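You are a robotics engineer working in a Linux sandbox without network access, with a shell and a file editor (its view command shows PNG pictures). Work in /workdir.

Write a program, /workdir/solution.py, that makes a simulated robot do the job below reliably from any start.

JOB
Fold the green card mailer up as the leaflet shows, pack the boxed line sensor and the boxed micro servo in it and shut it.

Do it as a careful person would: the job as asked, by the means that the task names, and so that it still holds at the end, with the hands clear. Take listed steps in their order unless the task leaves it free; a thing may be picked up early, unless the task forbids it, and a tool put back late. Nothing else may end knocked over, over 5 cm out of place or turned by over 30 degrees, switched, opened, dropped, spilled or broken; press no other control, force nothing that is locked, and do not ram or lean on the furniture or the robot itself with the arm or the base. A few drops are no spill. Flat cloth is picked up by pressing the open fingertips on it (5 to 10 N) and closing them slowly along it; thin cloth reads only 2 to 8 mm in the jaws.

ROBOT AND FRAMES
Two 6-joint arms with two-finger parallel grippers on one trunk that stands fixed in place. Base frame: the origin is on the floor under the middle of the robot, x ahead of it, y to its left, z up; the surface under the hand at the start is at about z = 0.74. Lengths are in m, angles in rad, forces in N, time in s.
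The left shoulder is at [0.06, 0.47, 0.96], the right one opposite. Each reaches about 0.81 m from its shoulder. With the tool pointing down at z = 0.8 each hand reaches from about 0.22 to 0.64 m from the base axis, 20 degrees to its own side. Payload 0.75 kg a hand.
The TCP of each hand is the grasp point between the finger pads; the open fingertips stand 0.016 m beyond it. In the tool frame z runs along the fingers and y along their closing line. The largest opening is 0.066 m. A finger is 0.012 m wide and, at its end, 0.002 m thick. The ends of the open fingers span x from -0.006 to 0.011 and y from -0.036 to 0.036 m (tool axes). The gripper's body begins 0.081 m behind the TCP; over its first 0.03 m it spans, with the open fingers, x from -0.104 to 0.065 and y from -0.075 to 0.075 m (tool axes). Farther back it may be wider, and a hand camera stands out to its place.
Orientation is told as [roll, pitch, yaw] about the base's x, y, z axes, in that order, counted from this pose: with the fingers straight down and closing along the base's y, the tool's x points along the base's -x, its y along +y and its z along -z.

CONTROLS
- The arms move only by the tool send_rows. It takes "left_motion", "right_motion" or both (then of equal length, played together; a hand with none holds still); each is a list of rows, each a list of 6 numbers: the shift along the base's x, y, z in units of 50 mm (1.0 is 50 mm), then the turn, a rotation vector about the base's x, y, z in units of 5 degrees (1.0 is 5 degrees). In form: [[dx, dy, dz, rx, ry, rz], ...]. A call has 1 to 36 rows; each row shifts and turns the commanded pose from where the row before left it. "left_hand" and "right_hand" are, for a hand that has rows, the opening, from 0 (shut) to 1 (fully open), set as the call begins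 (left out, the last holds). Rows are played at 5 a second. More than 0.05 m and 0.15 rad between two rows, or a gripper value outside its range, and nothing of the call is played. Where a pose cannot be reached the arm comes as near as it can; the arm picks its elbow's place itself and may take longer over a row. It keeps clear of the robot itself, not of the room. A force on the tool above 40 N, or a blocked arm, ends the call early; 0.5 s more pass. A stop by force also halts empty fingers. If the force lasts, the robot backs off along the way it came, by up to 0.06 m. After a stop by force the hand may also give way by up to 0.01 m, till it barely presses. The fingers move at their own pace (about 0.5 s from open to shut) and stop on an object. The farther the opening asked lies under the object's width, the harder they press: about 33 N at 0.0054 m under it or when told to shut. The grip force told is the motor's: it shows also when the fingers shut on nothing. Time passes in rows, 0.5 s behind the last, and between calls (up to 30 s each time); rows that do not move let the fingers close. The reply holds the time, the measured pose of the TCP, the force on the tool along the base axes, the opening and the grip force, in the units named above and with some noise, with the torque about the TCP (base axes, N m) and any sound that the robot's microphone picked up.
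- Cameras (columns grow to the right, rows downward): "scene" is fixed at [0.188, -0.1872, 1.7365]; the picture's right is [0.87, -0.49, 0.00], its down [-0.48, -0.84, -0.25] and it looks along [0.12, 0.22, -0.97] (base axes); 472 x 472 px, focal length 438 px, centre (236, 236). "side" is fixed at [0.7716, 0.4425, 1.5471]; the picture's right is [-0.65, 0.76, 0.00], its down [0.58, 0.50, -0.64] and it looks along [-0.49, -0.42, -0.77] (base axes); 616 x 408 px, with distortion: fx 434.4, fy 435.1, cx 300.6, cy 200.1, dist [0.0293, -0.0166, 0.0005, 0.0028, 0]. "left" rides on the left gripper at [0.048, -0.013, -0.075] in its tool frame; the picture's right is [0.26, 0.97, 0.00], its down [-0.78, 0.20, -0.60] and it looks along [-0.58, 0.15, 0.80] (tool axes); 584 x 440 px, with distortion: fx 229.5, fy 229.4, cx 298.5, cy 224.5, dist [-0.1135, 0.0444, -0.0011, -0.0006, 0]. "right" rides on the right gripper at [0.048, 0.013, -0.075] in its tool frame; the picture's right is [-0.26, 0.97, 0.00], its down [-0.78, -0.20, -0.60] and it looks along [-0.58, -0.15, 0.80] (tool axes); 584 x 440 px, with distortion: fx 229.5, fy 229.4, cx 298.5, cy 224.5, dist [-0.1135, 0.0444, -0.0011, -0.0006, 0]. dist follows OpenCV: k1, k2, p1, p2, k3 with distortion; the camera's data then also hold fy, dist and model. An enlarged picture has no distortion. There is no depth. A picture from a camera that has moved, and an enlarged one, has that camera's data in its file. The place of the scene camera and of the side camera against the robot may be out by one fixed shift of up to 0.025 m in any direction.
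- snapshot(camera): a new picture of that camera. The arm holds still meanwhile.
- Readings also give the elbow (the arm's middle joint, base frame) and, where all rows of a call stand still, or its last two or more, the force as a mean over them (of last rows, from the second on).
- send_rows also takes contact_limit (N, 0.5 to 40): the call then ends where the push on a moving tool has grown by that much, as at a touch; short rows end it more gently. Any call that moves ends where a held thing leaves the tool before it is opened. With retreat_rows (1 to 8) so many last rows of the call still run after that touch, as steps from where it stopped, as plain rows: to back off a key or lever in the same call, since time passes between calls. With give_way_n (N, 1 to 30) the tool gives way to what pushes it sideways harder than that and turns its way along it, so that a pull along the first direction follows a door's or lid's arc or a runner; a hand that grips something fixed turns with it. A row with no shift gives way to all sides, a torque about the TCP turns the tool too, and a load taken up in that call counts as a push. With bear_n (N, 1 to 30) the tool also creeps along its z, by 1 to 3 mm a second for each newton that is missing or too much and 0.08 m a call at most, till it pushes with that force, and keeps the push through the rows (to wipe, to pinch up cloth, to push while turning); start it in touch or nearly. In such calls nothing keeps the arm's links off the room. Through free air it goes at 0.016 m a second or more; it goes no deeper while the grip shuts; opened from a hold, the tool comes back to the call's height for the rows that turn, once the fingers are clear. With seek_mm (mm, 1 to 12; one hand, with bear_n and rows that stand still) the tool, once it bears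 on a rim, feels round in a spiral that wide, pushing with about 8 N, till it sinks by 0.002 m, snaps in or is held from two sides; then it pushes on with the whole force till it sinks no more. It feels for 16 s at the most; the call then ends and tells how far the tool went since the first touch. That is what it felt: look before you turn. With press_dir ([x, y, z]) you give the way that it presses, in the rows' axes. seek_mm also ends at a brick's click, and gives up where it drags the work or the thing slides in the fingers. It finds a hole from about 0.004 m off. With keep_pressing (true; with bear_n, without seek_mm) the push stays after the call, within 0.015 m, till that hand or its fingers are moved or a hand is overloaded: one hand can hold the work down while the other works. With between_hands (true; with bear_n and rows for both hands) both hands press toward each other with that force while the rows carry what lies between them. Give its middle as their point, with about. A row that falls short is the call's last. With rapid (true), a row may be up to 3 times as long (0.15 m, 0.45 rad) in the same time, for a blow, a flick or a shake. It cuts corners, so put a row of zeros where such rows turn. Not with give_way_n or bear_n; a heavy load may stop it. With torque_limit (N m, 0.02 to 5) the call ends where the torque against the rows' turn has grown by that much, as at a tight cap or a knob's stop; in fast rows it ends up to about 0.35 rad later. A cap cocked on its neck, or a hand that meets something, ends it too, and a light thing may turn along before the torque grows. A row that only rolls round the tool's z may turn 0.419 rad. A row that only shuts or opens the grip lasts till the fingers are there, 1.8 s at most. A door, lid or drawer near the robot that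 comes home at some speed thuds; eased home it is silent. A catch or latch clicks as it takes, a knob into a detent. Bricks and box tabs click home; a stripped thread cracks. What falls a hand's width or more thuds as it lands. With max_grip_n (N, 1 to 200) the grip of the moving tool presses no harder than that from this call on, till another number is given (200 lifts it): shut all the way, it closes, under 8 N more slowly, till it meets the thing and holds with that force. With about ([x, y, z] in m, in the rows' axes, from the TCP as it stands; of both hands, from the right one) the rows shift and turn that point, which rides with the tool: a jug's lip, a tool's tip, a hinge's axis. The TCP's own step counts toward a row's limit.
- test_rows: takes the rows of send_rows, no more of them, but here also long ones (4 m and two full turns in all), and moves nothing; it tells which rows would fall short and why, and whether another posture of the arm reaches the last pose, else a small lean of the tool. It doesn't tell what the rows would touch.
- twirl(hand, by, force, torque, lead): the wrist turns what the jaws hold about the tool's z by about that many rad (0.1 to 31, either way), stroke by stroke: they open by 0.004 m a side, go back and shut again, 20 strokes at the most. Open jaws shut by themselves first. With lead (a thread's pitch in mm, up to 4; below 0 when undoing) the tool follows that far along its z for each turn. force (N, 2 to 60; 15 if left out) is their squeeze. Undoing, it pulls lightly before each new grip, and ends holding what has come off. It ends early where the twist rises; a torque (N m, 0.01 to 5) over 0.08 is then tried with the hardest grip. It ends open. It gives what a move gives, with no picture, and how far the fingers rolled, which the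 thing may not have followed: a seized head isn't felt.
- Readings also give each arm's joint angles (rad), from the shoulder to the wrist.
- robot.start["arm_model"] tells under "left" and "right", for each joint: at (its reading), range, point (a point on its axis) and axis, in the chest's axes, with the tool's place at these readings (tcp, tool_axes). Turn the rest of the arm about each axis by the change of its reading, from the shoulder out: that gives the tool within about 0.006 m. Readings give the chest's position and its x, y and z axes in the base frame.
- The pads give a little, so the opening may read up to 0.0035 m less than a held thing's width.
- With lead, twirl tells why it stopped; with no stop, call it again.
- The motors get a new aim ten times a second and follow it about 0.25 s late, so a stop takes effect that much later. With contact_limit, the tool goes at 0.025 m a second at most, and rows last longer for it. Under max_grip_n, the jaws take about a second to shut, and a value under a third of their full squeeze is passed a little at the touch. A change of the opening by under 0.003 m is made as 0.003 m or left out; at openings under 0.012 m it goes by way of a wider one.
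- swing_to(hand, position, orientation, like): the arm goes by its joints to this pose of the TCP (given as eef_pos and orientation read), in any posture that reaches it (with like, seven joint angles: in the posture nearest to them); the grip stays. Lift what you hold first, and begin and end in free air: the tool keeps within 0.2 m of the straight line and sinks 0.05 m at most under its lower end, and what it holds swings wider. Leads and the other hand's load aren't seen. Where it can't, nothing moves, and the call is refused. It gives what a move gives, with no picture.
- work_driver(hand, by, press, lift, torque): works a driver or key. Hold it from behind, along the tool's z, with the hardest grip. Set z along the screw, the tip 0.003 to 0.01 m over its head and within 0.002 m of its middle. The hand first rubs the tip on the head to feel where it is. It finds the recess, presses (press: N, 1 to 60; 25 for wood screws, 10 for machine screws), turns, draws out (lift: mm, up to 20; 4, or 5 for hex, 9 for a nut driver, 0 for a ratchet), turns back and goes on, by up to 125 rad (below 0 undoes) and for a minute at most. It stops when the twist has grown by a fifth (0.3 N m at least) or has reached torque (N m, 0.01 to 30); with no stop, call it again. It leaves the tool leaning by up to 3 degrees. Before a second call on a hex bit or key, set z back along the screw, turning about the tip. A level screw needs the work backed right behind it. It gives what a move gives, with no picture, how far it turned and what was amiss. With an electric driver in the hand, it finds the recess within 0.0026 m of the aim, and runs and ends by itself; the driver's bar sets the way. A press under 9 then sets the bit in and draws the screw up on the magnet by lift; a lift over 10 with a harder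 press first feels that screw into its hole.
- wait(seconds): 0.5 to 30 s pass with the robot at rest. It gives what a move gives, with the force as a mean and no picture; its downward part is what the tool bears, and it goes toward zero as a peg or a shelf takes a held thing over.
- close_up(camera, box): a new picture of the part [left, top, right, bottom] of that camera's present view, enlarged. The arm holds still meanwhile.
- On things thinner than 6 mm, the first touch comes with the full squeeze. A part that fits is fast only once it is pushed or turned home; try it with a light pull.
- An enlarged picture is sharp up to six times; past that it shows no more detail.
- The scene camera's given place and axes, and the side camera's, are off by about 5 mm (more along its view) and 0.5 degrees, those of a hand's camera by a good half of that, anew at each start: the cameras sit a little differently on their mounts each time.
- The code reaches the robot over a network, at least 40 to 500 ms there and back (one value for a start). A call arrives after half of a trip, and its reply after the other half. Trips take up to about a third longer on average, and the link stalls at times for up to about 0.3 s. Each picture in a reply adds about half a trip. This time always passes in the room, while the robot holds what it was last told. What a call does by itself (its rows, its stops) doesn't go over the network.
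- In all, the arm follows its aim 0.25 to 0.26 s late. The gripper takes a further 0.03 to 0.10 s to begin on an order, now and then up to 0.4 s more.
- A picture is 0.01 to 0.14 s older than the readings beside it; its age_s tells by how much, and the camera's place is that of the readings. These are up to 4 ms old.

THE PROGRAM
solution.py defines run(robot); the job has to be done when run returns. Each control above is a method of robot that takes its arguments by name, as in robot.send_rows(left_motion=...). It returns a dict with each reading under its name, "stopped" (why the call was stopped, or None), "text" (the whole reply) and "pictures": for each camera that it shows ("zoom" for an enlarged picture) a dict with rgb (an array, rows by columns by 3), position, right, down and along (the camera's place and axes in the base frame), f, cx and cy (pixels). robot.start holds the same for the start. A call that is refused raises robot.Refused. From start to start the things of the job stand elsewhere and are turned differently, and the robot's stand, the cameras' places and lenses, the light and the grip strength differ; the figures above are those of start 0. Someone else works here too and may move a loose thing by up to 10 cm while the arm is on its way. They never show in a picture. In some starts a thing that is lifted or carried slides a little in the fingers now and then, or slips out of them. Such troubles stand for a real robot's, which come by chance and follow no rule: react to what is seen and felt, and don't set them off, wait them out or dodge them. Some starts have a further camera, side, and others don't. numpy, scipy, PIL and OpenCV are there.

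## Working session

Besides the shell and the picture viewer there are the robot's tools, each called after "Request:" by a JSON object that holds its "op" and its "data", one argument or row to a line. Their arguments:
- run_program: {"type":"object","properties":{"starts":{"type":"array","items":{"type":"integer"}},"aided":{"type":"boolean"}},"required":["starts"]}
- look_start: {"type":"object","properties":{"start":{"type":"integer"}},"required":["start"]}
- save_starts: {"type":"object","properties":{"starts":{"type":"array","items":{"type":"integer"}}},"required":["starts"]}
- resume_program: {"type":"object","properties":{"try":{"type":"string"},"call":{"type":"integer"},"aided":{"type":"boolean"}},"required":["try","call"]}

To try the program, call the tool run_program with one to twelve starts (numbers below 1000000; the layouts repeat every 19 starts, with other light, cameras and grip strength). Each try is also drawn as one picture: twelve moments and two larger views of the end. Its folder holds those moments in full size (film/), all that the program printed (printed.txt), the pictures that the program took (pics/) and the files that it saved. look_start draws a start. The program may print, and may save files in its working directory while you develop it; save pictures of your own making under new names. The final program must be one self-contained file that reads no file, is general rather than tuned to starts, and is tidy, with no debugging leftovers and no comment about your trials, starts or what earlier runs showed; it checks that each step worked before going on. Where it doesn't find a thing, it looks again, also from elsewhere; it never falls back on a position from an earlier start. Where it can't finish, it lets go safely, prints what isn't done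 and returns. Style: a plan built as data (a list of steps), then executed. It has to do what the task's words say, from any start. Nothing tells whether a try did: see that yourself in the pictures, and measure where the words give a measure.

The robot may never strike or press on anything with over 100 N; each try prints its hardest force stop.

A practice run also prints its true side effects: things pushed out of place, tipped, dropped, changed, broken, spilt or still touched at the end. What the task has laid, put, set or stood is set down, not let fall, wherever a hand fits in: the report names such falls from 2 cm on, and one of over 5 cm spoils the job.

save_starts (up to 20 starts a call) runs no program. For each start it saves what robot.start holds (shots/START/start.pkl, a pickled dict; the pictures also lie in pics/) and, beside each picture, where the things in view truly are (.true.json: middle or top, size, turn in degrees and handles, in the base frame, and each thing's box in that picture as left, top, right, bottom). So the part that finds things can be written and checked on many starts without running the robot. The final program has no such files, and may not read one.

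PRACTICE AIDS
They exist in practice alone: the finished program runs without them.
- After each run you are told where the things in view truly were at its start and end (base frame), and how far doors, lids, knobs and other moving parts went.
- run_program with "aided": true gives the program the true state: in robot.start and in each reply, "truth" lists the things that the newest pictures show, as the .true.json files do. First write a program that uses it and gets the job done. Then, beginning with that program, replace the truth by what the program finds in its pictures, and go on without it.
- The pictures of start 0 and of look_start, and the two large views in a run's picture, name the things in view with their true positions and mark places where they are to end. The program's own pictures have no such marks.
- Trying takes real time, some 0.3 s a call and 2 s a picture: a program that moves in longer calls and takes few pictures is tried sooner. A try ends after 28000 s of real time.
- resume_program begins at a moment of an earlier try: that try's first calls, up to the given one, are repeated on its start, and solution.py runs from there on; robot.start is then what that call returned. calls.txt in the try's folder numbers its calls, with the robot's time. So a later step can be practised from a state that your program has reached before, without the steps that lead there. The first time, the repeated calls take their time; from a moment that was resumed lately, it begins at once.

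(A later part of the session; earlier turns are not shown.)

```bash
cd /workdir/f; cat g_moves.py
```

```text
# ---------------------------------------------------------------------------------------------------- manoeuvres

FRONT_HINGE, BACK_HINGE = np.array([-54, 0, HALF_CARD]), np.array([54.1, 0, HALF_CARD])
SIDE_HINGE, WALL_HEIGHT, LID_LENGTH = np.array([0, 93.3, HALF_CARD]), 59, 104.4
ON_FLAP = leaning(0, -33, 180)
ON_FLOOR = leaning(-14, -17, 270)
INTO_TRAY = leaning(-14, 0, 270)


def pad(point, axes, finger, gap, push=(0, 0, 0)):
    """The waypoint that puts the tip of one finger (+1 or -1 along the tool's y) at the point."""
    return Waypoint(np.array(point, float) - finger * gap / 2 * axes[:, 1], axes, push)


def on_arc(hinge, flat, angle, radius, behind=0.0, raised=Z):
    """A point just behind a panel that has turned from the direction flat towards raised, and its direction."""
    c, s = cos_sin(angle)
    return hinge + radius * (c * flat + s * raised) + behind * (s * flat - c * raised), c * flat + s * raised


def sweep(waypoint_at, start, end, count=4):
    return [waypoint_at(*values) for values in np.linspace(start, end, count + 1)[1:]]


def pin(u, v, axes, force):
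    """Set the fingertips on flat card, then press."""
    return [((u, v, 5), axes), ((u, v, 5), axes, (0, 0, -force))]


def raise_wing(site):
    """Roll a wing up by friction on one finger pad, to get a handle on the blank."""
    hinge, length, force = np.array([177, 81.85, HALF_CARD]), 50.45, (10, 12, 8)[site.attempt % 3]
    axes, on_lid, start = leaning(0, 14, 90), leaning(-25, -22, 90), max(site.bend('wing'), 0)
    edge, outward = on_arc(hinge, V, start, length, 1.5 if start < 8 else 5)

    def beside(out, up, push=(0, 0, 0)):
        return pad(edge + out * V + up * Z, axes, 1, FULL_GAP, push)

    def rolled(angle, squeeze, dip=0):
        point, direction = on_arc(hinge, V, angle, length - 0.6 * dip, 1.2 if start < 8 else 4)
        return pad(point, leaning(-dip, 14, 90), 1, FULL_GAP, -squeeze * direction)

    site.approach([beside(3, 87)], [((174, -45, 80), on_lid)], FULL_GAP, 0)
    site.move(100, [beside(3, 15)], [((174, -45, 18), on_lid)], trim=True, rest=1)
    site.move(100, [beside(3, 7)], [((174, -45, 10), on_lid)], trim=True, rest=1)
    site.move(30, [beside(3, 0, -4 * Z * (start < 8))], pin(174, -45, on_lid, 24), rest=1)
    braced = ((174, -45, 5), on_lid, (0, force / 2, -24))
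    site.move(20, [beside(0, 0, -force * outward - 2 * Z)], [braced], rest=1)
    lift = [rolled(angle, force) for angle in range(10, 51, 10) if angle > start]
    site.move(40, lift + [rolled(62, 7, 3), rolled(75, 4, 6), rolled(90, 2, 8), rolled(104, 0.5, 10)],
              [braced] * len(lift) + pin(174, -45, on_lid, 20)[1:], rest=1)
    site.move(100, [pad((174, 100, 58), axes, 1, FULL_GAP), pad((160, 130, 66), axes, 1, FULL_GAP),
                    ((130, 180, 110), axes)],
              [((174, -45, 8), on_lid), ((174, -45, 50), on_lid), ((150, -90, 90), on_lid)])


def on_wing(front, back, wing, slew=0, depth=28):
    """The hand on the wing, with the blank turned up about the front crease and the lid about the back crease."""
    point, axes = on_panel('left wing', {'back': back, 'left wing': wing}, (180, 81.85 + depth, 0),
                           turn(Z, -slew) @ frame(-V, Z))
    tilt = turn(V, -front)
    return Waypoint(FRONT_HINGE + tilt @ (point - FRONT_HINGE), tilt @ axes)


def cranking(hinge, front, back, wing, slew, pull, drive):
    tip, axes, _ = on_wing(front, back, wing, slew)
    outward = unit((tip - hinge) * (1, 0, 1))
    return Waypoint(tip, axes, pull * outward + drive * np.cross(outward, V))


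def crease_walls(site):
    """With the wing as a handle, crank the blank about the front crease and then about the back crease."""
    wing, on_front, on_base = min(44, site.bend('wing')), leaning(0, -40, 180), leaning(-28, -14, 180)
    front, back = partial(cranking, FRONT_HINGE), partial(cranking, BACK_HINGE, 0)
    far = on_wing(0, 0, wing, 0, 90)
    site.approach([far._replace(tip=far.tip + 20 * Z)], [((-76, -60, 110), on_front), ((-76, 0, 45), on_front)], 27, 0)
    site.move(150, [on_wing(0, 0, wing, 0, 66)], [((-76, 0, 14), on_front)], trim=True, rest=1)
    site.move(60, [on_wing(0, 0, wing)], pin(-76, 0, on_front, 17), rest=1)
    site.move(100, [on_wing(0, 0, wing)], gap=0, rest=3)
    if not 0.5 < site.arm.gap < 5:
        raise Setback('the wing is not between the fingers')
    site.move(100, sweep(front, (0, 0, wing, 0, 0, 0), (25, 12, 25, 0, 2, 1)))
    site.move(150, sweep(front, (25, 12, 25, 0, 2, 1), (70, 10, 15, 0, 3, 1)), rest=2)
    site.move(150, sweep(front, (70, 10, 15, 0, 3, 1), (30, 8, 25, 0, 0, 0)))
    site.move(100, [on_wing(30, 8, 25)] * 2 + sweep(on_wing, (30, 8, 25), (0, 8, 30), 3),
              [((-76, 0, 8), on_front), ((-76, -15, 50), on_front), ((-50, -30, 60), leaning(-8, -8, 180)),
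               ((-18, -40, 50), on_base), ((-18, -40, 14), on_base)], rest=1)
    site.move(50, hold=pin(-18, -40, on_base, 24), rest=1)
    site.move(100, sweep(back, (8, 30, 0, 0, 0), (28, 25, 4, 3, 1.5), 2)
              + sweep(back, (28, 25, 4, 3, 1.5), (55, 18, 10, 3, 1), 3))
    site.move(100, sweep(back, (55, 18, 10, 3, 1), (110, 10, 24, 2, 1.2), 5), rest=1)
    site.move(100, sweep(back, (110, 10, 24, 2, 1.2), (110, -20, 24, 2, 1.2), 3), rest=1)  # straightens the wing again
    site.rig.wait(3)
    site.move(120, sweep(back, (110, -20, 24, 2, 1.2), (95, 3, 20, 1, 0.5), 2)
              + sweep(back, (95, 3, 20, 1, 0.5), (60, 3, 15, 0, 0)))
    site.move(100, [on_wing(0, 60, 3, 15)], gap=33, rest=2)
    site.move(150, [on_wing(0, 60, 3, 15, 80), on_wing(0, 60, 3, 15, 120)],
              [((-18, -40, 10), on_base), ((-25, -70, 70), on_base)])


def behind_lid(angle, radius, v, rise, lean, twist):
    """Shut fingers that reach in from the side and lie against the outside of the back wall or the lid."""
    up = on_arc(0, U, angle - twist, 0)[1]
    out = np.cross(V, up)
    (c, s), (c2, s2) = cos_sin(rise), cos_sin(lean)
    point = on_arc(BACK_HINGE + v * V, U, angle, radius, 3)[0]
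    return Waypoint(point, frame(-(c2 * (c * V + s * up) + s2 * out), -out))


def set_back_wall(site):
    """Push the back wall far past upright and hold it there, so that it springs back to upright."""
    start = np.clip(site.bend('back') - 5, 40, 74)
    pressing = behind_lid(140, 52, 45, 50, 15, 50).axes

    def on_wall(angle, radius, force=0):
        return Waypoint(on_arc(BACK_HINGE + 45 * V, U, angle, radius, 3.5)[0], pressing, -force * (0.3 * U + Z))

    site.approach([behind_lid(start, 125, 215, 26, 7, 0)], [((0, -190, 60), ON_FLAP)], 0, FULL_GAP)
    site.move(150, [behind_lid(start - 2, 115, 165, 26, 7, 0)], [((0, -182, 14), ON_FLAP)], trim=True, rest=1)
    site.move(100, [behind_lid(start - 1, 112, 120, 26, 7, 0), behind_lid(start, 112, 68, 26, 7, 0)],
              pin(0, -182, ON_FLAP, 16), rest=1)
    site.move(100, sweep(behind_lid, (start, 112, 68, 26, 7, 0), (105, 110, 50, 35, 20, 15), 5)
              + sweep(behind_lid, (105, 110, 50, 35, 20, 15), (128, 105, 45, 45, 15, 35), 3), rest=1)
    site.move(80, [on_wall(131, 80), on_wall(135, 52, 2)], rest=1)
    site.move(40, [on_wall(142, 52, 6), on_wall(152, 52, 14)], rest=2)
    site.rig.wait(12)
    site.move(100, [on_wall(138, 52, 2), on_wall(128, 75), behind_lid(112, 105, 50, 38, 20, 20)]
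              + sweep(behind_lid, (112, 105, 50, 38, 20, 20), (76, 105, 55, 25, 12, 0), 3))
    site.move(150, [behind_lid(76, 105, 170, 25, 12, 0), behind_lid(76, 115, 215, 25, 12, 0)],
              [((0, -182, 8), ON_FLAP), ((0, -190, 60), ON_FLAP)])


def set_front_wall(site):
    """The same for the front wall, with the pad of one finger."""
    gap, v, upright, start, on_flap = 50, -55, leaning(0, 12, 180), site.bend('front'), leaning(0, -40, 180)
    before = np.array([-62 - WALL_HEIGHT * cos_sin(start)[0], v, 12 if start < 50 else 30])

    def on_wall(angle, du, down=0, inward=0, radius=50):
        point = on_arc(FRONT_HINGE + v * V, -U, angle, radius, 1.5)[0]
        return pad(point, leaning(du, 16, 180), 1, gap, (inward, 0, -down))

    site.approach([((-50, 150, 130), leaning(0, 20, 180)), pad(before * (1, 1, 0) + (0, 40, 95), upright, 1, gap)],
                  [((0, -180, 60), on_flap)], gap, FULL_GAP)
    site.move(100, [pad(before + 45 * Z, upright, 1, gap)], [((0, -166, 14), on_flap)], trim=True, rest=1)
    site.move(100, [pad(before + 20 * Z, upright, 1, gap), pad(before, upright, 1, gap)],
              pin(0, -166, on_flap, 18), rest=1)
    rising = [before + 9 * U, (-95, v, 26), (-78, v, 42)] if start < 50 else []
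    site.move(50, [pad(point, upright, 1, gap) for point in rising] + [on_wall(90, -8, 0, 2.5)], rest=1)
    site.job.follow({'front': 85})
    site.move(50, [on_wall(110, -12, 1, 2.5), on_wall(130, -16, 2.5, 2), on_wall(142, -20, 6, 2),
                   on_wall(152, -20, 14, 4)], rest=2)
    site.rig.wait(12)
    site.move(100, sweep(on_wall, (150, -20), (80, -8))
              + [on_wall(82, -8, radius=90), ((-70, 40, 120), leaning(-11, 16, 180))],
              pin(0, -166, on_flap, 18)[1:] * 4 + [((0, -166, 8), on_flap), ((-15, -205, 70), on_flap)])


def set_ear(end, site):
    """Bend an ear far inwards with the slanted fingertips, low down so that its wall stays upright."""
    name, sign, on_floor = f'left {end} ear', 1 if end == 'back' else -1, INTO_TRAY
    angles = (-62, -25, 10, 45, 75, 100, 125, 150)
    leans = (-10, -12, -18, -25, -31, -31, -31, -31) if end == 'back' else (-4, -9, -12, -10, -6, -2, 2, 4)

    def on_ear(angle, force=0.0):
        slant = np.interp(angle, (-25, 45), (54, 48)) if end == 'back' else 48
        axes = leaning(np.interp(angle, angles, leans), slant, 30)
        wall = np.interp(angle, (75, 150), (88, 84))
        point, panel = on_panel(name, {end: wall, name: angle}, (sign * 67, 127.9, 0))
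        behind = -panel[:, 2]
        margin = HALF_CARD + 4.85 * abs(behind @ axes[:, 0]) + 1.3 * abs(behind @ axes[:, 1])
        return Waypoint(point + margin * behind, axes, -force * behind)

    start = np.clip(site.bend(f'{end} ear') - 30, -62, 50)
    first = on_ear(start)
    clear = first.tip + (20, 3, 0) if end == 'back' else first.tip + (-5, 10, 0)
    outside = clear + (sign * 8, 45, 8)
    site.approach([(outside + (0, 25, 50), first.axes)],
                  [((-30, -170, 130), leaning(-10, -10, 240)), ((-12, -35, 90), on_floor)], 0, 50)
    site.move(120, [(outside, first.axes)], [((-2, -35, 14), on_floor)], trim=True, rest=1)
    site.move(60, [(clear, first.axes)], pin(-2, -35, on_floor, 20))
    site.move(60, [first] + [on_ear(angle, 0.7) for angle in angles if angle > start + 10], rest=1)
    site.make_up(on_ear(150, 0.7))
    site.rig.wait(10)
    last = on_ear(98)
    site.move(80, [on_ear(120), last, (last.tip + 35 * V, last.axes)])
    site.move(150, [((0, 150, 40), leaning(-10, 48, 30)), ((-10, 190, 80), leaning(-10, 48, 30))],
              [((-2, -35, 8), on_floor), ((-12, -42, 95), on_floor), ((-28, -100, 150), on_floor)])


def raise_side(site):
    """Get a fingertip under a side flap, lift it upright, and break the crease at the top of the outer wall."""
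    edge, force, axes, steep = 216.9, (6, 8, 5)[site.attempt % 3], leaning(0, 14, 270), leaning(-12, 24, 270)

    def at(v, z, push=(0, 0, 0)):
        return pad((0, v, z), axes, -1, FULL_GAP, push)

    def braced(side_push, down=20):
        return [((0, -33, 5), ON_FLOOR, (0, side_push, -down))]

    def under(angle, radius, inward, drive, du=0, dv=14, gap=FULL_GAP):
        point, direction = on_arc(SIDE_HINGE, V, angle, radius, 1.5)
        return pad(point, leaning(du, dv, 270), -1, gap, drive * np.cross(U, direction) - inward * direction)

    def above_top(angle, drive):
        point, direction = on_arc(SIDE_HINGE + WALL_HEIGHT * Z, V, 90 + angle, 29, 1.5)
        return pad(point, steep, -1, 50, drive * np.cross(U, direction))

    site.approach([((-10, 210, 150), leaning(-5, 10, 280)), at(edge + 3, 57)],
                  [((-20, -170, 170), leaning(-10, -10, 260)), ((-14, -33, 95), ON_FLOOR)], FULL_GAP, 0)
    site.move(100, [at(edge + 3, 15)], [((0, -33, 18), ON_FLOOR)], trim=True, rest=1)
    site.move(100, [at(edge + 3, 7)], [((0, -33, 10), ON_FLOOR)], trim=True, rest=1)
    site.move(30, [at(edge + 3, 0, (0, 0, -4))], pin(0, -33, ON_FLOOR, 20), rest=1)
    site.move(20, [at(edge, 0, (0, -force, -2))], braced(force / 2), rest=1)
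    site.move(20, [at(edge - 1.5, 15, (0, -force, 0))], rest=4)
    site.move(40, [at(edge + 6, 15), at(edge + 5, 5), at(edge + 3, 0, (0, 0, -3))], braced(0), rest=1)
    site.move(20, [at(edge - 4, 0, (0, -2, 0))], braced(2))
    site.move(7, [at(edge - 4, 0, (0, -2, 6))], rest=1)  # lightens the fingertip till it slides under the edge
    site.move(40, [under(5, 121, 2.5, 1), under(15, 120, 2.5, 1.3), under(25, 119, 2, 1.3),
                   under(35, 118, 1, 1)], rest=1)
    site.move(100, [under(50, 112, 0, 0.5, -4), under(65, 104, 0, 0.5, -8, 16), under(80, 95, 0, 1, -12, 20, 60),
                    under(90, 90, 0, 1.5, -12, 24, 50)], gap=50, rest=1)
    site.move(40, [above_top(10, 3), above_top(25, 5)], braced(3), rest=1)
    site.move(40, [above_top(40, 4), above_top(55, 3)], braced(1), rest=1)
    site.move(120, [above_top(20, 0), under(80, 105, 0, 0, -12, 20, 50), under(62, 135, 0, 0, -12, 18, 50),
                    pad((-3, 165, 140), leaning(-14, 18, 270), 1, 48)], braced(0, 16))
    site.move(150, [((-20, 230, 170), leaning(-8, 10, 290))],
              [((0, -33, 8), ON_FLOOR), ((-14, -40, 100), ON_FLOOR), ((-25, -110, 160), ON_FLOOR)])


def roll_side(site):
    """Roll the inner wall over the ears with one finger, then squeeze the double wall between both. The tabs reach
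    their slots only if the ears lie low, so the other hand holds the back wall upright meanwhile."""
    axes, on_lid = INTO_TRAY, leaning(28, -50, 330)
    overhead = [((-20, -170, 170), leaning(-10, -10, 260)), ((-14, -33, 95), ON_FLOOR)]
    round_the_wing = [((10, -210, 170), leaning(0, -40, 320)), ((105, -185, 125), on_lid), ((108, -78, 85), on_lid)]
    outer, curl = site.bend('outer'), site.bend('top') + site.bend('inner')

    def by_curl(*values):
        return np.interp(curl, (27, 50, 70, 100), values)

    def inner_finger(v, z, dv, gap=48):
        return pad((-3, v, z), leaning(-14, dv, 270 + 0.4 * dv), 1, gap)

    top_crease = on_arc(SIDE_HINGE, V, outer, WALL_HEIGHT)[0]
    _, v, z = on_arc(top_crease, V, outer + curl, by_curl(46, 36, 33, 0))[0]
    z, over, wider = by_curl(z, z, z, 70), by_curl(90, 77, 73, 69), by_curl(0, 0, 4, 16)
    gap = 48 + wider
    site.approach([((-10, 230, 170), leaning(-8, 12, 280)), inner_finger(v + 28, 130, 18, gap)], overhead, gap, 0)
    site.move(150, [inner_finger(v + 28, z, 19, gap)], [((0, -33, 14), ON_FLOOR)], trim=True, rest=1)
    site.move(50, hold=pin(0, -33, ON_FLOOR, 16))
    site.move(70, [inner_finger(v - 10, z + 3, 22, gap), inner_finger(min(108, v - 15), over + 4, 20 + wider / 4, gap),
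                   inner_finger(77 - wider, over, 16 + wider / 2, gap)], rest=1)
< truncated lines 253-260 >
..._finger(52, 46, 2).tip[2] + 12:
        raise Setback('the inner wall catches on its way down')
    site.move(50, [inner_finger(58, 28, 0, 38)], gap=38, rest=1)
    site.move(40, [((-3, 82, 26), axes, -Z), ((-3, 83, 12), axes, -3 * Z)], gap=27, rest=2)
    for _ in range(3):
        site.move(50, [((-3, 88, 12), axes, -Z)], gap=0, rest=5)
        if site.arm.gap < 12:
            break
        site.move(50, [((-3, 84, 8), axes, -3 * Z)], gap=24, rest=2)
    site.move(50, [((-3, 88, 12), axes, -Z)], gap=0, rest=3, max_grip_n=5)
    site.move(20, [((-3, 88, 5), axes, -7 * Z)], rest=4)  # strokes the inner wall down, its tabs into the slots
    site.move(150, hold=round_the_wing[:0:-1])
    site.move(200, hold=round_the_wing[:1] + overhead[:1] + [((-14, -45, 110), ON_FLOOR)], by_joints=True)
    site.move(120, hold=[((0, -40, 14), ON_FLOOR)])
    site.move(50, hold=pin(0, -40, ON_FLOOR, 12))
    site.move(50, [((-3, 90, 12), axes)], gap=30, rest=2, max_grip_n=FULL_GRIP)
    site.move(50, [((-3, 104, 20), leaning(-14, 5, 270))], gap=FULL_GAP, rest=1)
    site.move(100, [((-18, 108, 100), leaning(-14, 8, 270)), ((-20, 170, 150), leaning(-14, 8, 280))])
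    site.move(150, hold=[((0, -40, 8), ON_FLOOR), ((-14, -45, 100), ON_FLOOR), ((-25, -110, 160), ON_FLOOR)])


def seat_tabs(site):
    """Press on top of the double wall until its two tabs click into the base."""
    axes = leaning(-14, 6, 0)
    site.approach([((-12, 110, 110), axes)], gap=0)
    site.move(100, [((-2, 86, 72), axes)], trim=True, rest=1)
    site.move(30, [((0, 86, 62), axes), ((0, 86, 62), axes, -(18 + 2 * site.attempt) * Z)], rest=2)
    site.move(100, [((0, 86, 66), axes), ((-15, 110, 120), axes)])


def grasp_axes(hand, pose):
    """Closing across the part, whichever way round is easier on the wrist."""
    def strain(axes):
        joints = joints_for(hand, np.r_[pose[:2], 90], axes)
        return np.inf if joints is None else abs(joints[5] + 0.9)

    return min((turn(Z, pose[2] + half) @ INTO_TRAY for half in (0, 180)), key=strain)


def pick_up(job, part):
    """Find a part, look at it again from close by, and grip it. Returns the hand and the part's pose."""
    rig, pose = job.rig, job.locate(part)
    hand = 'left' if pose[1] > 0 else 'right'
    for _ in range(3):
        axes = grasp_axes(hand, pose)
        rig.move({hand: [(np.r_[pose[:2], 75] + 62 * axes[:, 0], axes)]}, 220, {hand: FULL_GAP}, rest=1, by_joints=True)
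        guess, pose = pose, find_part(rig.look(hand), part, pose, 110)
        if pose is None:
            raise Setback(f'the {part.name} is no longer there')
        if np.linalg.norm((pose - guess)[:2]) < 15:
            break
    job.parts[part], axes = pose, grasp_axes(hand, pose)
    grip(rig, hand, part, np.r_[pose[:2], 0], axes)
    return hand, pose


def grip(rig, hand, part, point, axes):
    rig.move({hand: [(point + 45 * Z, axes), (point + 30 * Z, axes)]}, 120, trim=True, rest=1)
    rig.move({hand: [(point + 6 * Z, axes)]}, 50, rest=1)
    rig.move({hand: [(point + 6 * Z, axes)]}, 50, {hand: 0}, rest=5, max_grip_n=25)
    if abs(rig.arms[hand].gap - part.size[1] + 1) > 3.5:
        raise Setback(f'the {part.name} is not between the fingers')


def put_down(rig, hand, part, point, axes):
    rig.move({hand: [(point + 8 * Z, axes, -Z)]}, 60, rest=2, carrying=True)
    rig.move({hand: [(point + 9 * Z, axes)]}, 60, {hand: part.size[1] + 10}, rest=2, max_grip_n=FULL_GRIP)
    rig.move({hand: [(point + 45 * Z, axes)]}, 120)


def set_aside(part, site):
    """Carry a part, just above the bench, out of the way of the flaps and the hands."""
    hand, pose = pick_up(site.job, part)
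    axes, place = site.rig.arms[hand].pose()[1], np.array([np.clip(pose[0], 370, 400), 375 * SIGN[hand], 0])
    site.rig.move({hand: [(np.r_[pose[:2], 15], axes), (place + 15 * Z, axes)]}, 100, carrying=True)
    put_down(site.rig, hand, part, place - 3 * Z, axes)
    site.job.locate(part)


def pack(part, site):
    """Lay a part in its half of the tray, lengthwise from front to back."""
    job, rig = site.job, site.rig
    hand, pose = pick_up(job, part)
    site, v, axes = Site(job, hand, 0), part.berth * SIGN[hand], INTO_TRAY
    gripped = rig.arms[hand].pose()[1]
    rig.move({hand: [(np.r_[pose[:2], 95], gripped)]}, 120, carrying=True)
    site.move(150, [((-15, 160, 100), axes), ((-10, v, 100), axes), ((-2, v, 80), axes)],
              trim=True, rest=1, carrying=True)
    site.move(60, [((-1, v, 40), axes)], carrying=True)
    lay_in_berth(part, site)


def lay_in_berth(part, site):
    v = part.berth * SIGN[site.hand]
    berth = site.place(((-1, v, 0), INTO_TRAY), site.hand)
    put_down(site.rig, site.hand, part, berth.tip, berth.axes)
    site.move(150, [((-12, v, 100), INTO_TRAY), ((-30, 160, 140), INTO_TRAY)])


def restow(part, site):
    """Move a part that has come to lie askew or in the way to its place in the tray."""
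    u, v, yaw = site.job.packed[part] * (1, SIGN[site.hand], SIGN[site.hand])
    axes = leaning(-14, 0, 270 + (yaw + 70) % 180 - 70)
    site.approach([((-30, 160, 140), INTO_TRAY), ((u - 18, v, 100), axes)], gap=part.size[1] + 14)
    spot = site.place(((u, v, 2), axes), site.hand)
    grip(site.rig, site.hand, part, spot.tip, spot.axes)
    site.move(50, [((u, v, 30), axes), ((-1, part.berth * SIGN[site.hand], 30), INTO_TRAY)], carrying=True)
    lay_in_berth(part, site)


def set_wing(site):
    """Push a wing of the upright lid round with one finger, then squeeze it against the lid between both."""
    job, gap, on_floor = site.job, 60, leaning(-14, -14, 270)
    lane = SIGN[site.hand] * job.lane() + 4
    drive = 3 if site.bend('wing') < 45 else 1

    def side_on(slew):
        return turn(Z, slew) @ leaning(0, 54, 0)

    def on_wing_at(angle, slew, force=0.0, u=58, radius=39):
        point, direction = on_arc(np.array([u, 81.85, 112]), V, angle, radius, 1.5, -U)
        return pad(point, side_on(slew), -1, gap, force * np.cross(Z, direction))

    site.approach([((60, 230, 150), side_on(0)), ((110, 210, 125), side_on(0))],
                  [((-40, -190, 150), leaning(-10, -10, 240)), ((-24, lane, 100), on_floor)], gap, 0)
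    site.move(120, [pad((100, 165, 112), side_on(0), -1, gap)], [((-2, lane, 28), on_floor)], trim=True, rest=1)
    site.move(50, [on_wing_at(-25, -8, 0, 68)], pin(-2, lane, on_floor, 20))
    site.move(40, [on_wing_at(0, -6, 0.5), on_wing_at(22, 0, drive, 52, 42), on_wing_at(42, 0, drive, 52, 42)], rest=1)
    site.move(60, [on_wing_at(62, 0, 1.5, 52, 41), on_wing_at(80, 0, 1, 54), on_wing_at(100, -4, 1),
                   on_wing_at(132, -10, 1, 60, 40)], rest=1)
    corner = np.array([55, 49, 112])
    site.move(50, [(corner + (4, 2, 0), side_on(-10))], gap=40, rest=1)
    site.move(50, [(corner, side_on(-10))], gap=23, rest=2)
    site.rig.wait(10)
    site.move(80, [(corner, side_on(-10))], gap=50, rest=1)
    site.move(80, [(corner + (-10, 75, 10), side_on(-10))])
    site.move(150, [((20, 160, 130), side_on(-10)), ((-10, 200, 140), side_on(-10))],
              [((-2, lane, 8), on_floor), ((-26, lane, 95), on_floor), ((-60, -60, 120), on_floor)])


LID_HINGE = on_arc(BACK_HINGE, U, 85, WALL_HEIGHT)[0]
LEDGE, ON_LEDGE = np.array([0, -89.5, 67]), leaning(0, -78, 180)
TO_LEDGE = [((-30, -230, 160), leaning(0, -30, 150)), ((0, -110, 115), ON_LEDGE)]
OFF_LEDGE = [(LEDGE, ON_LEDGE), (LEDGE + 16 * Z, ON_LEDGE), ((0, -130, 115), ON_LEDGE)]


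def over_lid(tip_forward):
    return turn(V, -tip_forward) @ leaning(0, np.interp(tip_forward, (0, 30), (31, 8)), 0)


def hold_ledge(site, work):
    """Pin the tray with the edge of the shut fingers on its far side wall, clear of the lid's way."""
    site.move(100, work, [(LEDGE + 26 * Z, ON_LEDGE), (LEDGE + 16 * Z, ON_LEDGE)], trim=True, rest=1)
    site.move(40, hold=[(LEDGE + 8 * Z, ON_LEDGE)], trim=True, rest=1)
    site.move(25, hold=[(LEDGE, ON_LEDGE), (LEDGE, ON_LEDGE, (0, 0.5, -8))], rest=2)
    if np.abs(site.holding_at() - LEDGE)[1:].max() > 5:
        raise Setback('the fingers miss the top of the side wall')


def crease_tuck(site):
    """Take the tuck flap in the fork of the fingers from above and turn it forwards."""
    fold = site.job.fold
    edge = on_panel('tuck', fold, (271, 0, 0))[0]
    crease = on_panel('tuck', {**fold, 'lid': 87 - fold['back']}, (217.4, 0, 0))[0]

    def fork(angle, radius=12):
        return Waypoint(on_arc(crease, Z, max(angle - 8, 0), radius, 0, -U)[0], over_lid(angle))

    site.approach([((-20, 170, 250), over_lid(15)), (edge + (0, 10, 40), over_lid(0))], TO_LEDGE, 60, 0)
    hold_ledge(site, [(edge + 14 * Z, over_lid(0))])
    site.move(80, [fork(0)])
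    site.move(50, [fork(0), fork(12), fork(40)], gap=7, rest=1)
    site.move(60, [fork(65), fork(88)], rest=10)
    site.move(100, [fork(65), fork(44)])
    site.move(100, [fork(44, 70)], gap=24, rest=1)
    site.move(150, [fork(44, 85), ((-20, 150, 240), over_lid(20))], OFF_LEDGE)


def shut_lid(site):
    """Grip the corner of lid and tuck flap, swing it down so that the flap goes in behind the front wall, and press."""
    gap, wide, bent, opening = 40, 62, 116, min(site.job.lid_gap(), 90)

    def tilt(ajar):
        return np.interp(ajar, (14, 20, 30, 40, 55, 70), (38, 36, 29, 20, 6, 0))

    def on_tuck(angle, radius, force=0.0, lid_give=0):
        axes = over_lid(tilt(opening) + np.interp(angle, (20, 65), (10, 0)))
        fold = {'back': 91 if lid_give else site.bend('back'), 'lid': site.bend('lid') + lid_give, 'tuck': angle}
        point, panel = on_panel('tuck', fold, (217.4 + radius, 0, -HALF_CARD))
        return pad(point - 2 * np.cross(V, axes[:, 1]), axes, -1, wide, force * panel[:, 2])

    def on_corner(ajar, push):
        axes, (corner, along_lid) = over_lid(tilt(ajar)), on_arc(LID_HINGE, -U, ajar, LID_LENGTH)
        along_tuck, across = on_arc(0, -U, ajar - bent, 0)[1], axes[:, 1]
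        out_of_lid, out_of_tuck = np.cross(V, along_lid), np.cross(V, along_tuck)
        reach = gap * across - HALF_CARD * (out_of_lid - out_of_tuck)
        down_lid = np.linalg.solve(np.column_stack([-along_lid, -along_tuck])[[0, 2]], reach[[0, 2]])[0]
        return pad(corner - down_lid * along_lid + HALF_CARD * out_of_lid - 2 * np.cross(V, across), axes, 1, gap, push)

    def on_lid(ajar, radius, tip_forward, force):
        point, along_lid = on_arc(LID_HINGE, -U, ajar, radius, -3.5)
        return pad(point, over_lid(tip_forward), 1, gap, -force * np.cross(V, along_lid))

    def expect(waypoint, leeway, trouble):
        if site.arm.pose()[0][2] > waypoint.tip[2] + leeway:
            site.move(80, [(waypoint.tip + 30 * Z, waypoint.axes), overhead], gap=wide)
            site.move(100, hold=OFF_LEDGE)
            raise Setback(trouble)

    overhead = ((45, 10, 255), over_lid(10))
    site.approach([((-20, 170, 250), over_lid(15)), overhead], TO_LEDGE, wide, 0)
    hold_ledge(site, [on_tuck(10, 50)])
    site.move(50, [on_tuck(38, 43), on_tuck(68, 42, 1.5, 6), on_tuck(88, 41, 2, 7), on_tuck(104, 40, 2, 6)], rest=1)
    corner = on_corner(opening - 5, -2 * Z)
    site.move(50, [corner], gap=gap, rest=1)
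    expect(corner, 12, 'the tuck flap does not bend far enough')
    swing = [on_corner(ajar, (np.interp(ajar, (30, 70), (0.5, -1)), 0, -3))
             for ajar in (70, 55, 40, 30, 20, 14) if ajar < max(opening - 8, 15)]
    site.move(50, swing, rest=2)
    expect(swing[-1], 9, 'the lid catches on the way down')
    site.move(50, [on_lid(12, 80, 10, 2)], rest=1)
    site.move(50, [on_lid(6, 84, 3, 2.5), on_lid(0, 86, 0, 6)], rest=1)
    site.rig.wait(12)
    site.move(80, [((-50, 0, 70), over_lid(0)), ((-50, 40, 130), over_lid(0))], rest=2)
    site.move(100, hold=OFF_LEDGE)


def press_lid(site):
    """Press home a lid that stands a little ajar."""
    axes, (point, _) = over_lid(0), on_arc(LID_HINGE, -U, site.job.lid_gap(), 86, -3.5)
    site.approach([((-30, 150, 170), axes), (point + (0, 20, 50), axes)], gap=0)
    site.move(100, [(point + 15 * Z, axes)], trim=True, rest=1)
    site.move(25, [(point, axes), (on_arc(LID_HINGE, -U, 0, 86, -3.5)[0], axes, -6 * Z)], rest=1)
    site.rig.wait(12)
    if site.arm.pose()[0][2] > WALL_HEIGHT + 11:
        raise GiveUp('something keeps the lid from going home')
    site.move(80, [((-30, 0, 75), axes), ((-40, 50, 130), axes)])


def drag_blank(job, goal):
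    """Slide the blank with the fingertips of both hands pressed on panels that lie flat."""
    spots = [(0, 182)]
    if max(job.fold['back'], job.fold['left wing']) < 15:
        spots += [(40, 135), (85, 110), (165, 70)]
    stages = np.linspace(job.pose, goal, 5)

    def track(hand, spot):
        return np.array([turn(Z, pose[2]) @ (spot[0], SIGN[hand] * spot[1], 5) + (*pose[:2], 0) for pose in stages])

    def comfort(pair):
        left, right = (track(hand, spot) for hand, spot in zip(HANDS, pair))
        x = np.r_[left[:, 0], right[:, 0]]
        return min(x.min() - 270, 540 - x.max(), (left - right)[:, 1].min() - 190, 50) + 0.1 * (pair[0][1] + pair[1][1])

    pair = max(((a, b) for a in spots for b in spots), key=comfort)
    paths = {}
    for hand, spot in zip(HANDS, pair):
        points, axes = track(hand, spot), mirrored((Z, leaning(-6, 25, 0)), hand).axes
        push = 3 * unit(points[-1] - points[0] + 1e-6) - 7 * Z
        paths[hand] = [Waypoint(point, turn(Z, pose[2] - stages[2][2]) @ axes, push)
                       for point, pose in zip(points, stages)]

    def at(stage, height, push=0 * Z):
        return {hand: [(path[stage].tip + height * Z, path[stage].axes, push)] for hand, path in paths.items()}

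    job.rig.move(at(0, 75), 200, dict.fromkeys(HANDS, 0), by_joints=True)
    job.glance()
    job.rig.move(at(0, 9), 100, trim=True, rest=1)
    job.rig.move(at(0, 0), 50)
    job.rig.move(at(0, 0, -7 * Z), 50)
    job.rig.move({hand: path[1:] for hand, path in paths.items()}, 50, rest=2)
    job.pose = np.array(goal, float)
    job.rig.move(at(-1, 3), 50)
    job.rig.move(at(-1, 75), 120)


def carry_tray(job, goal):
    """Slide the tray by its front wall."""
    overhang = np.clip(20 - on_panel('tuck', job.fold, (271, 0, 0))[0][0], 0, 30)
    site, axes = Site(job, None, 0), leaning(-3.5 - overhang / 3, 14, 0)
    point = on_arc(FRONT_HINGE + 22 * V, -U, job.fold['front'], 25)[0]
    above = [((-60 - overhang, 150, 170), axes), (point + (-8 - overhang / 2, 18, 75), axes)]
    site.approach(above, gap=30)
    site.move(100, [(point + (-4, 10, 45), axes)], trim=True, rest=1)
    site.move(80, [(point, axes)])
    site.move(80, [(point, axes)], gap=0, rest=3)
    stages = np.linspace(job.pose, goal, 4)[1:]
    for job.pose in stages:
        site.move(80, [(point + Z, axes)])
    site.move(80, [(point, axes)], gap=30, rest=2)
    site.move(120, above[::-1])


def straighten_front_wall(site):
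    """Folding the ears makes the front wall lean in or out. Gripped, it takes the slant of the fingers."""
    carry_tray(site.job, TRAY.mean(0))
```

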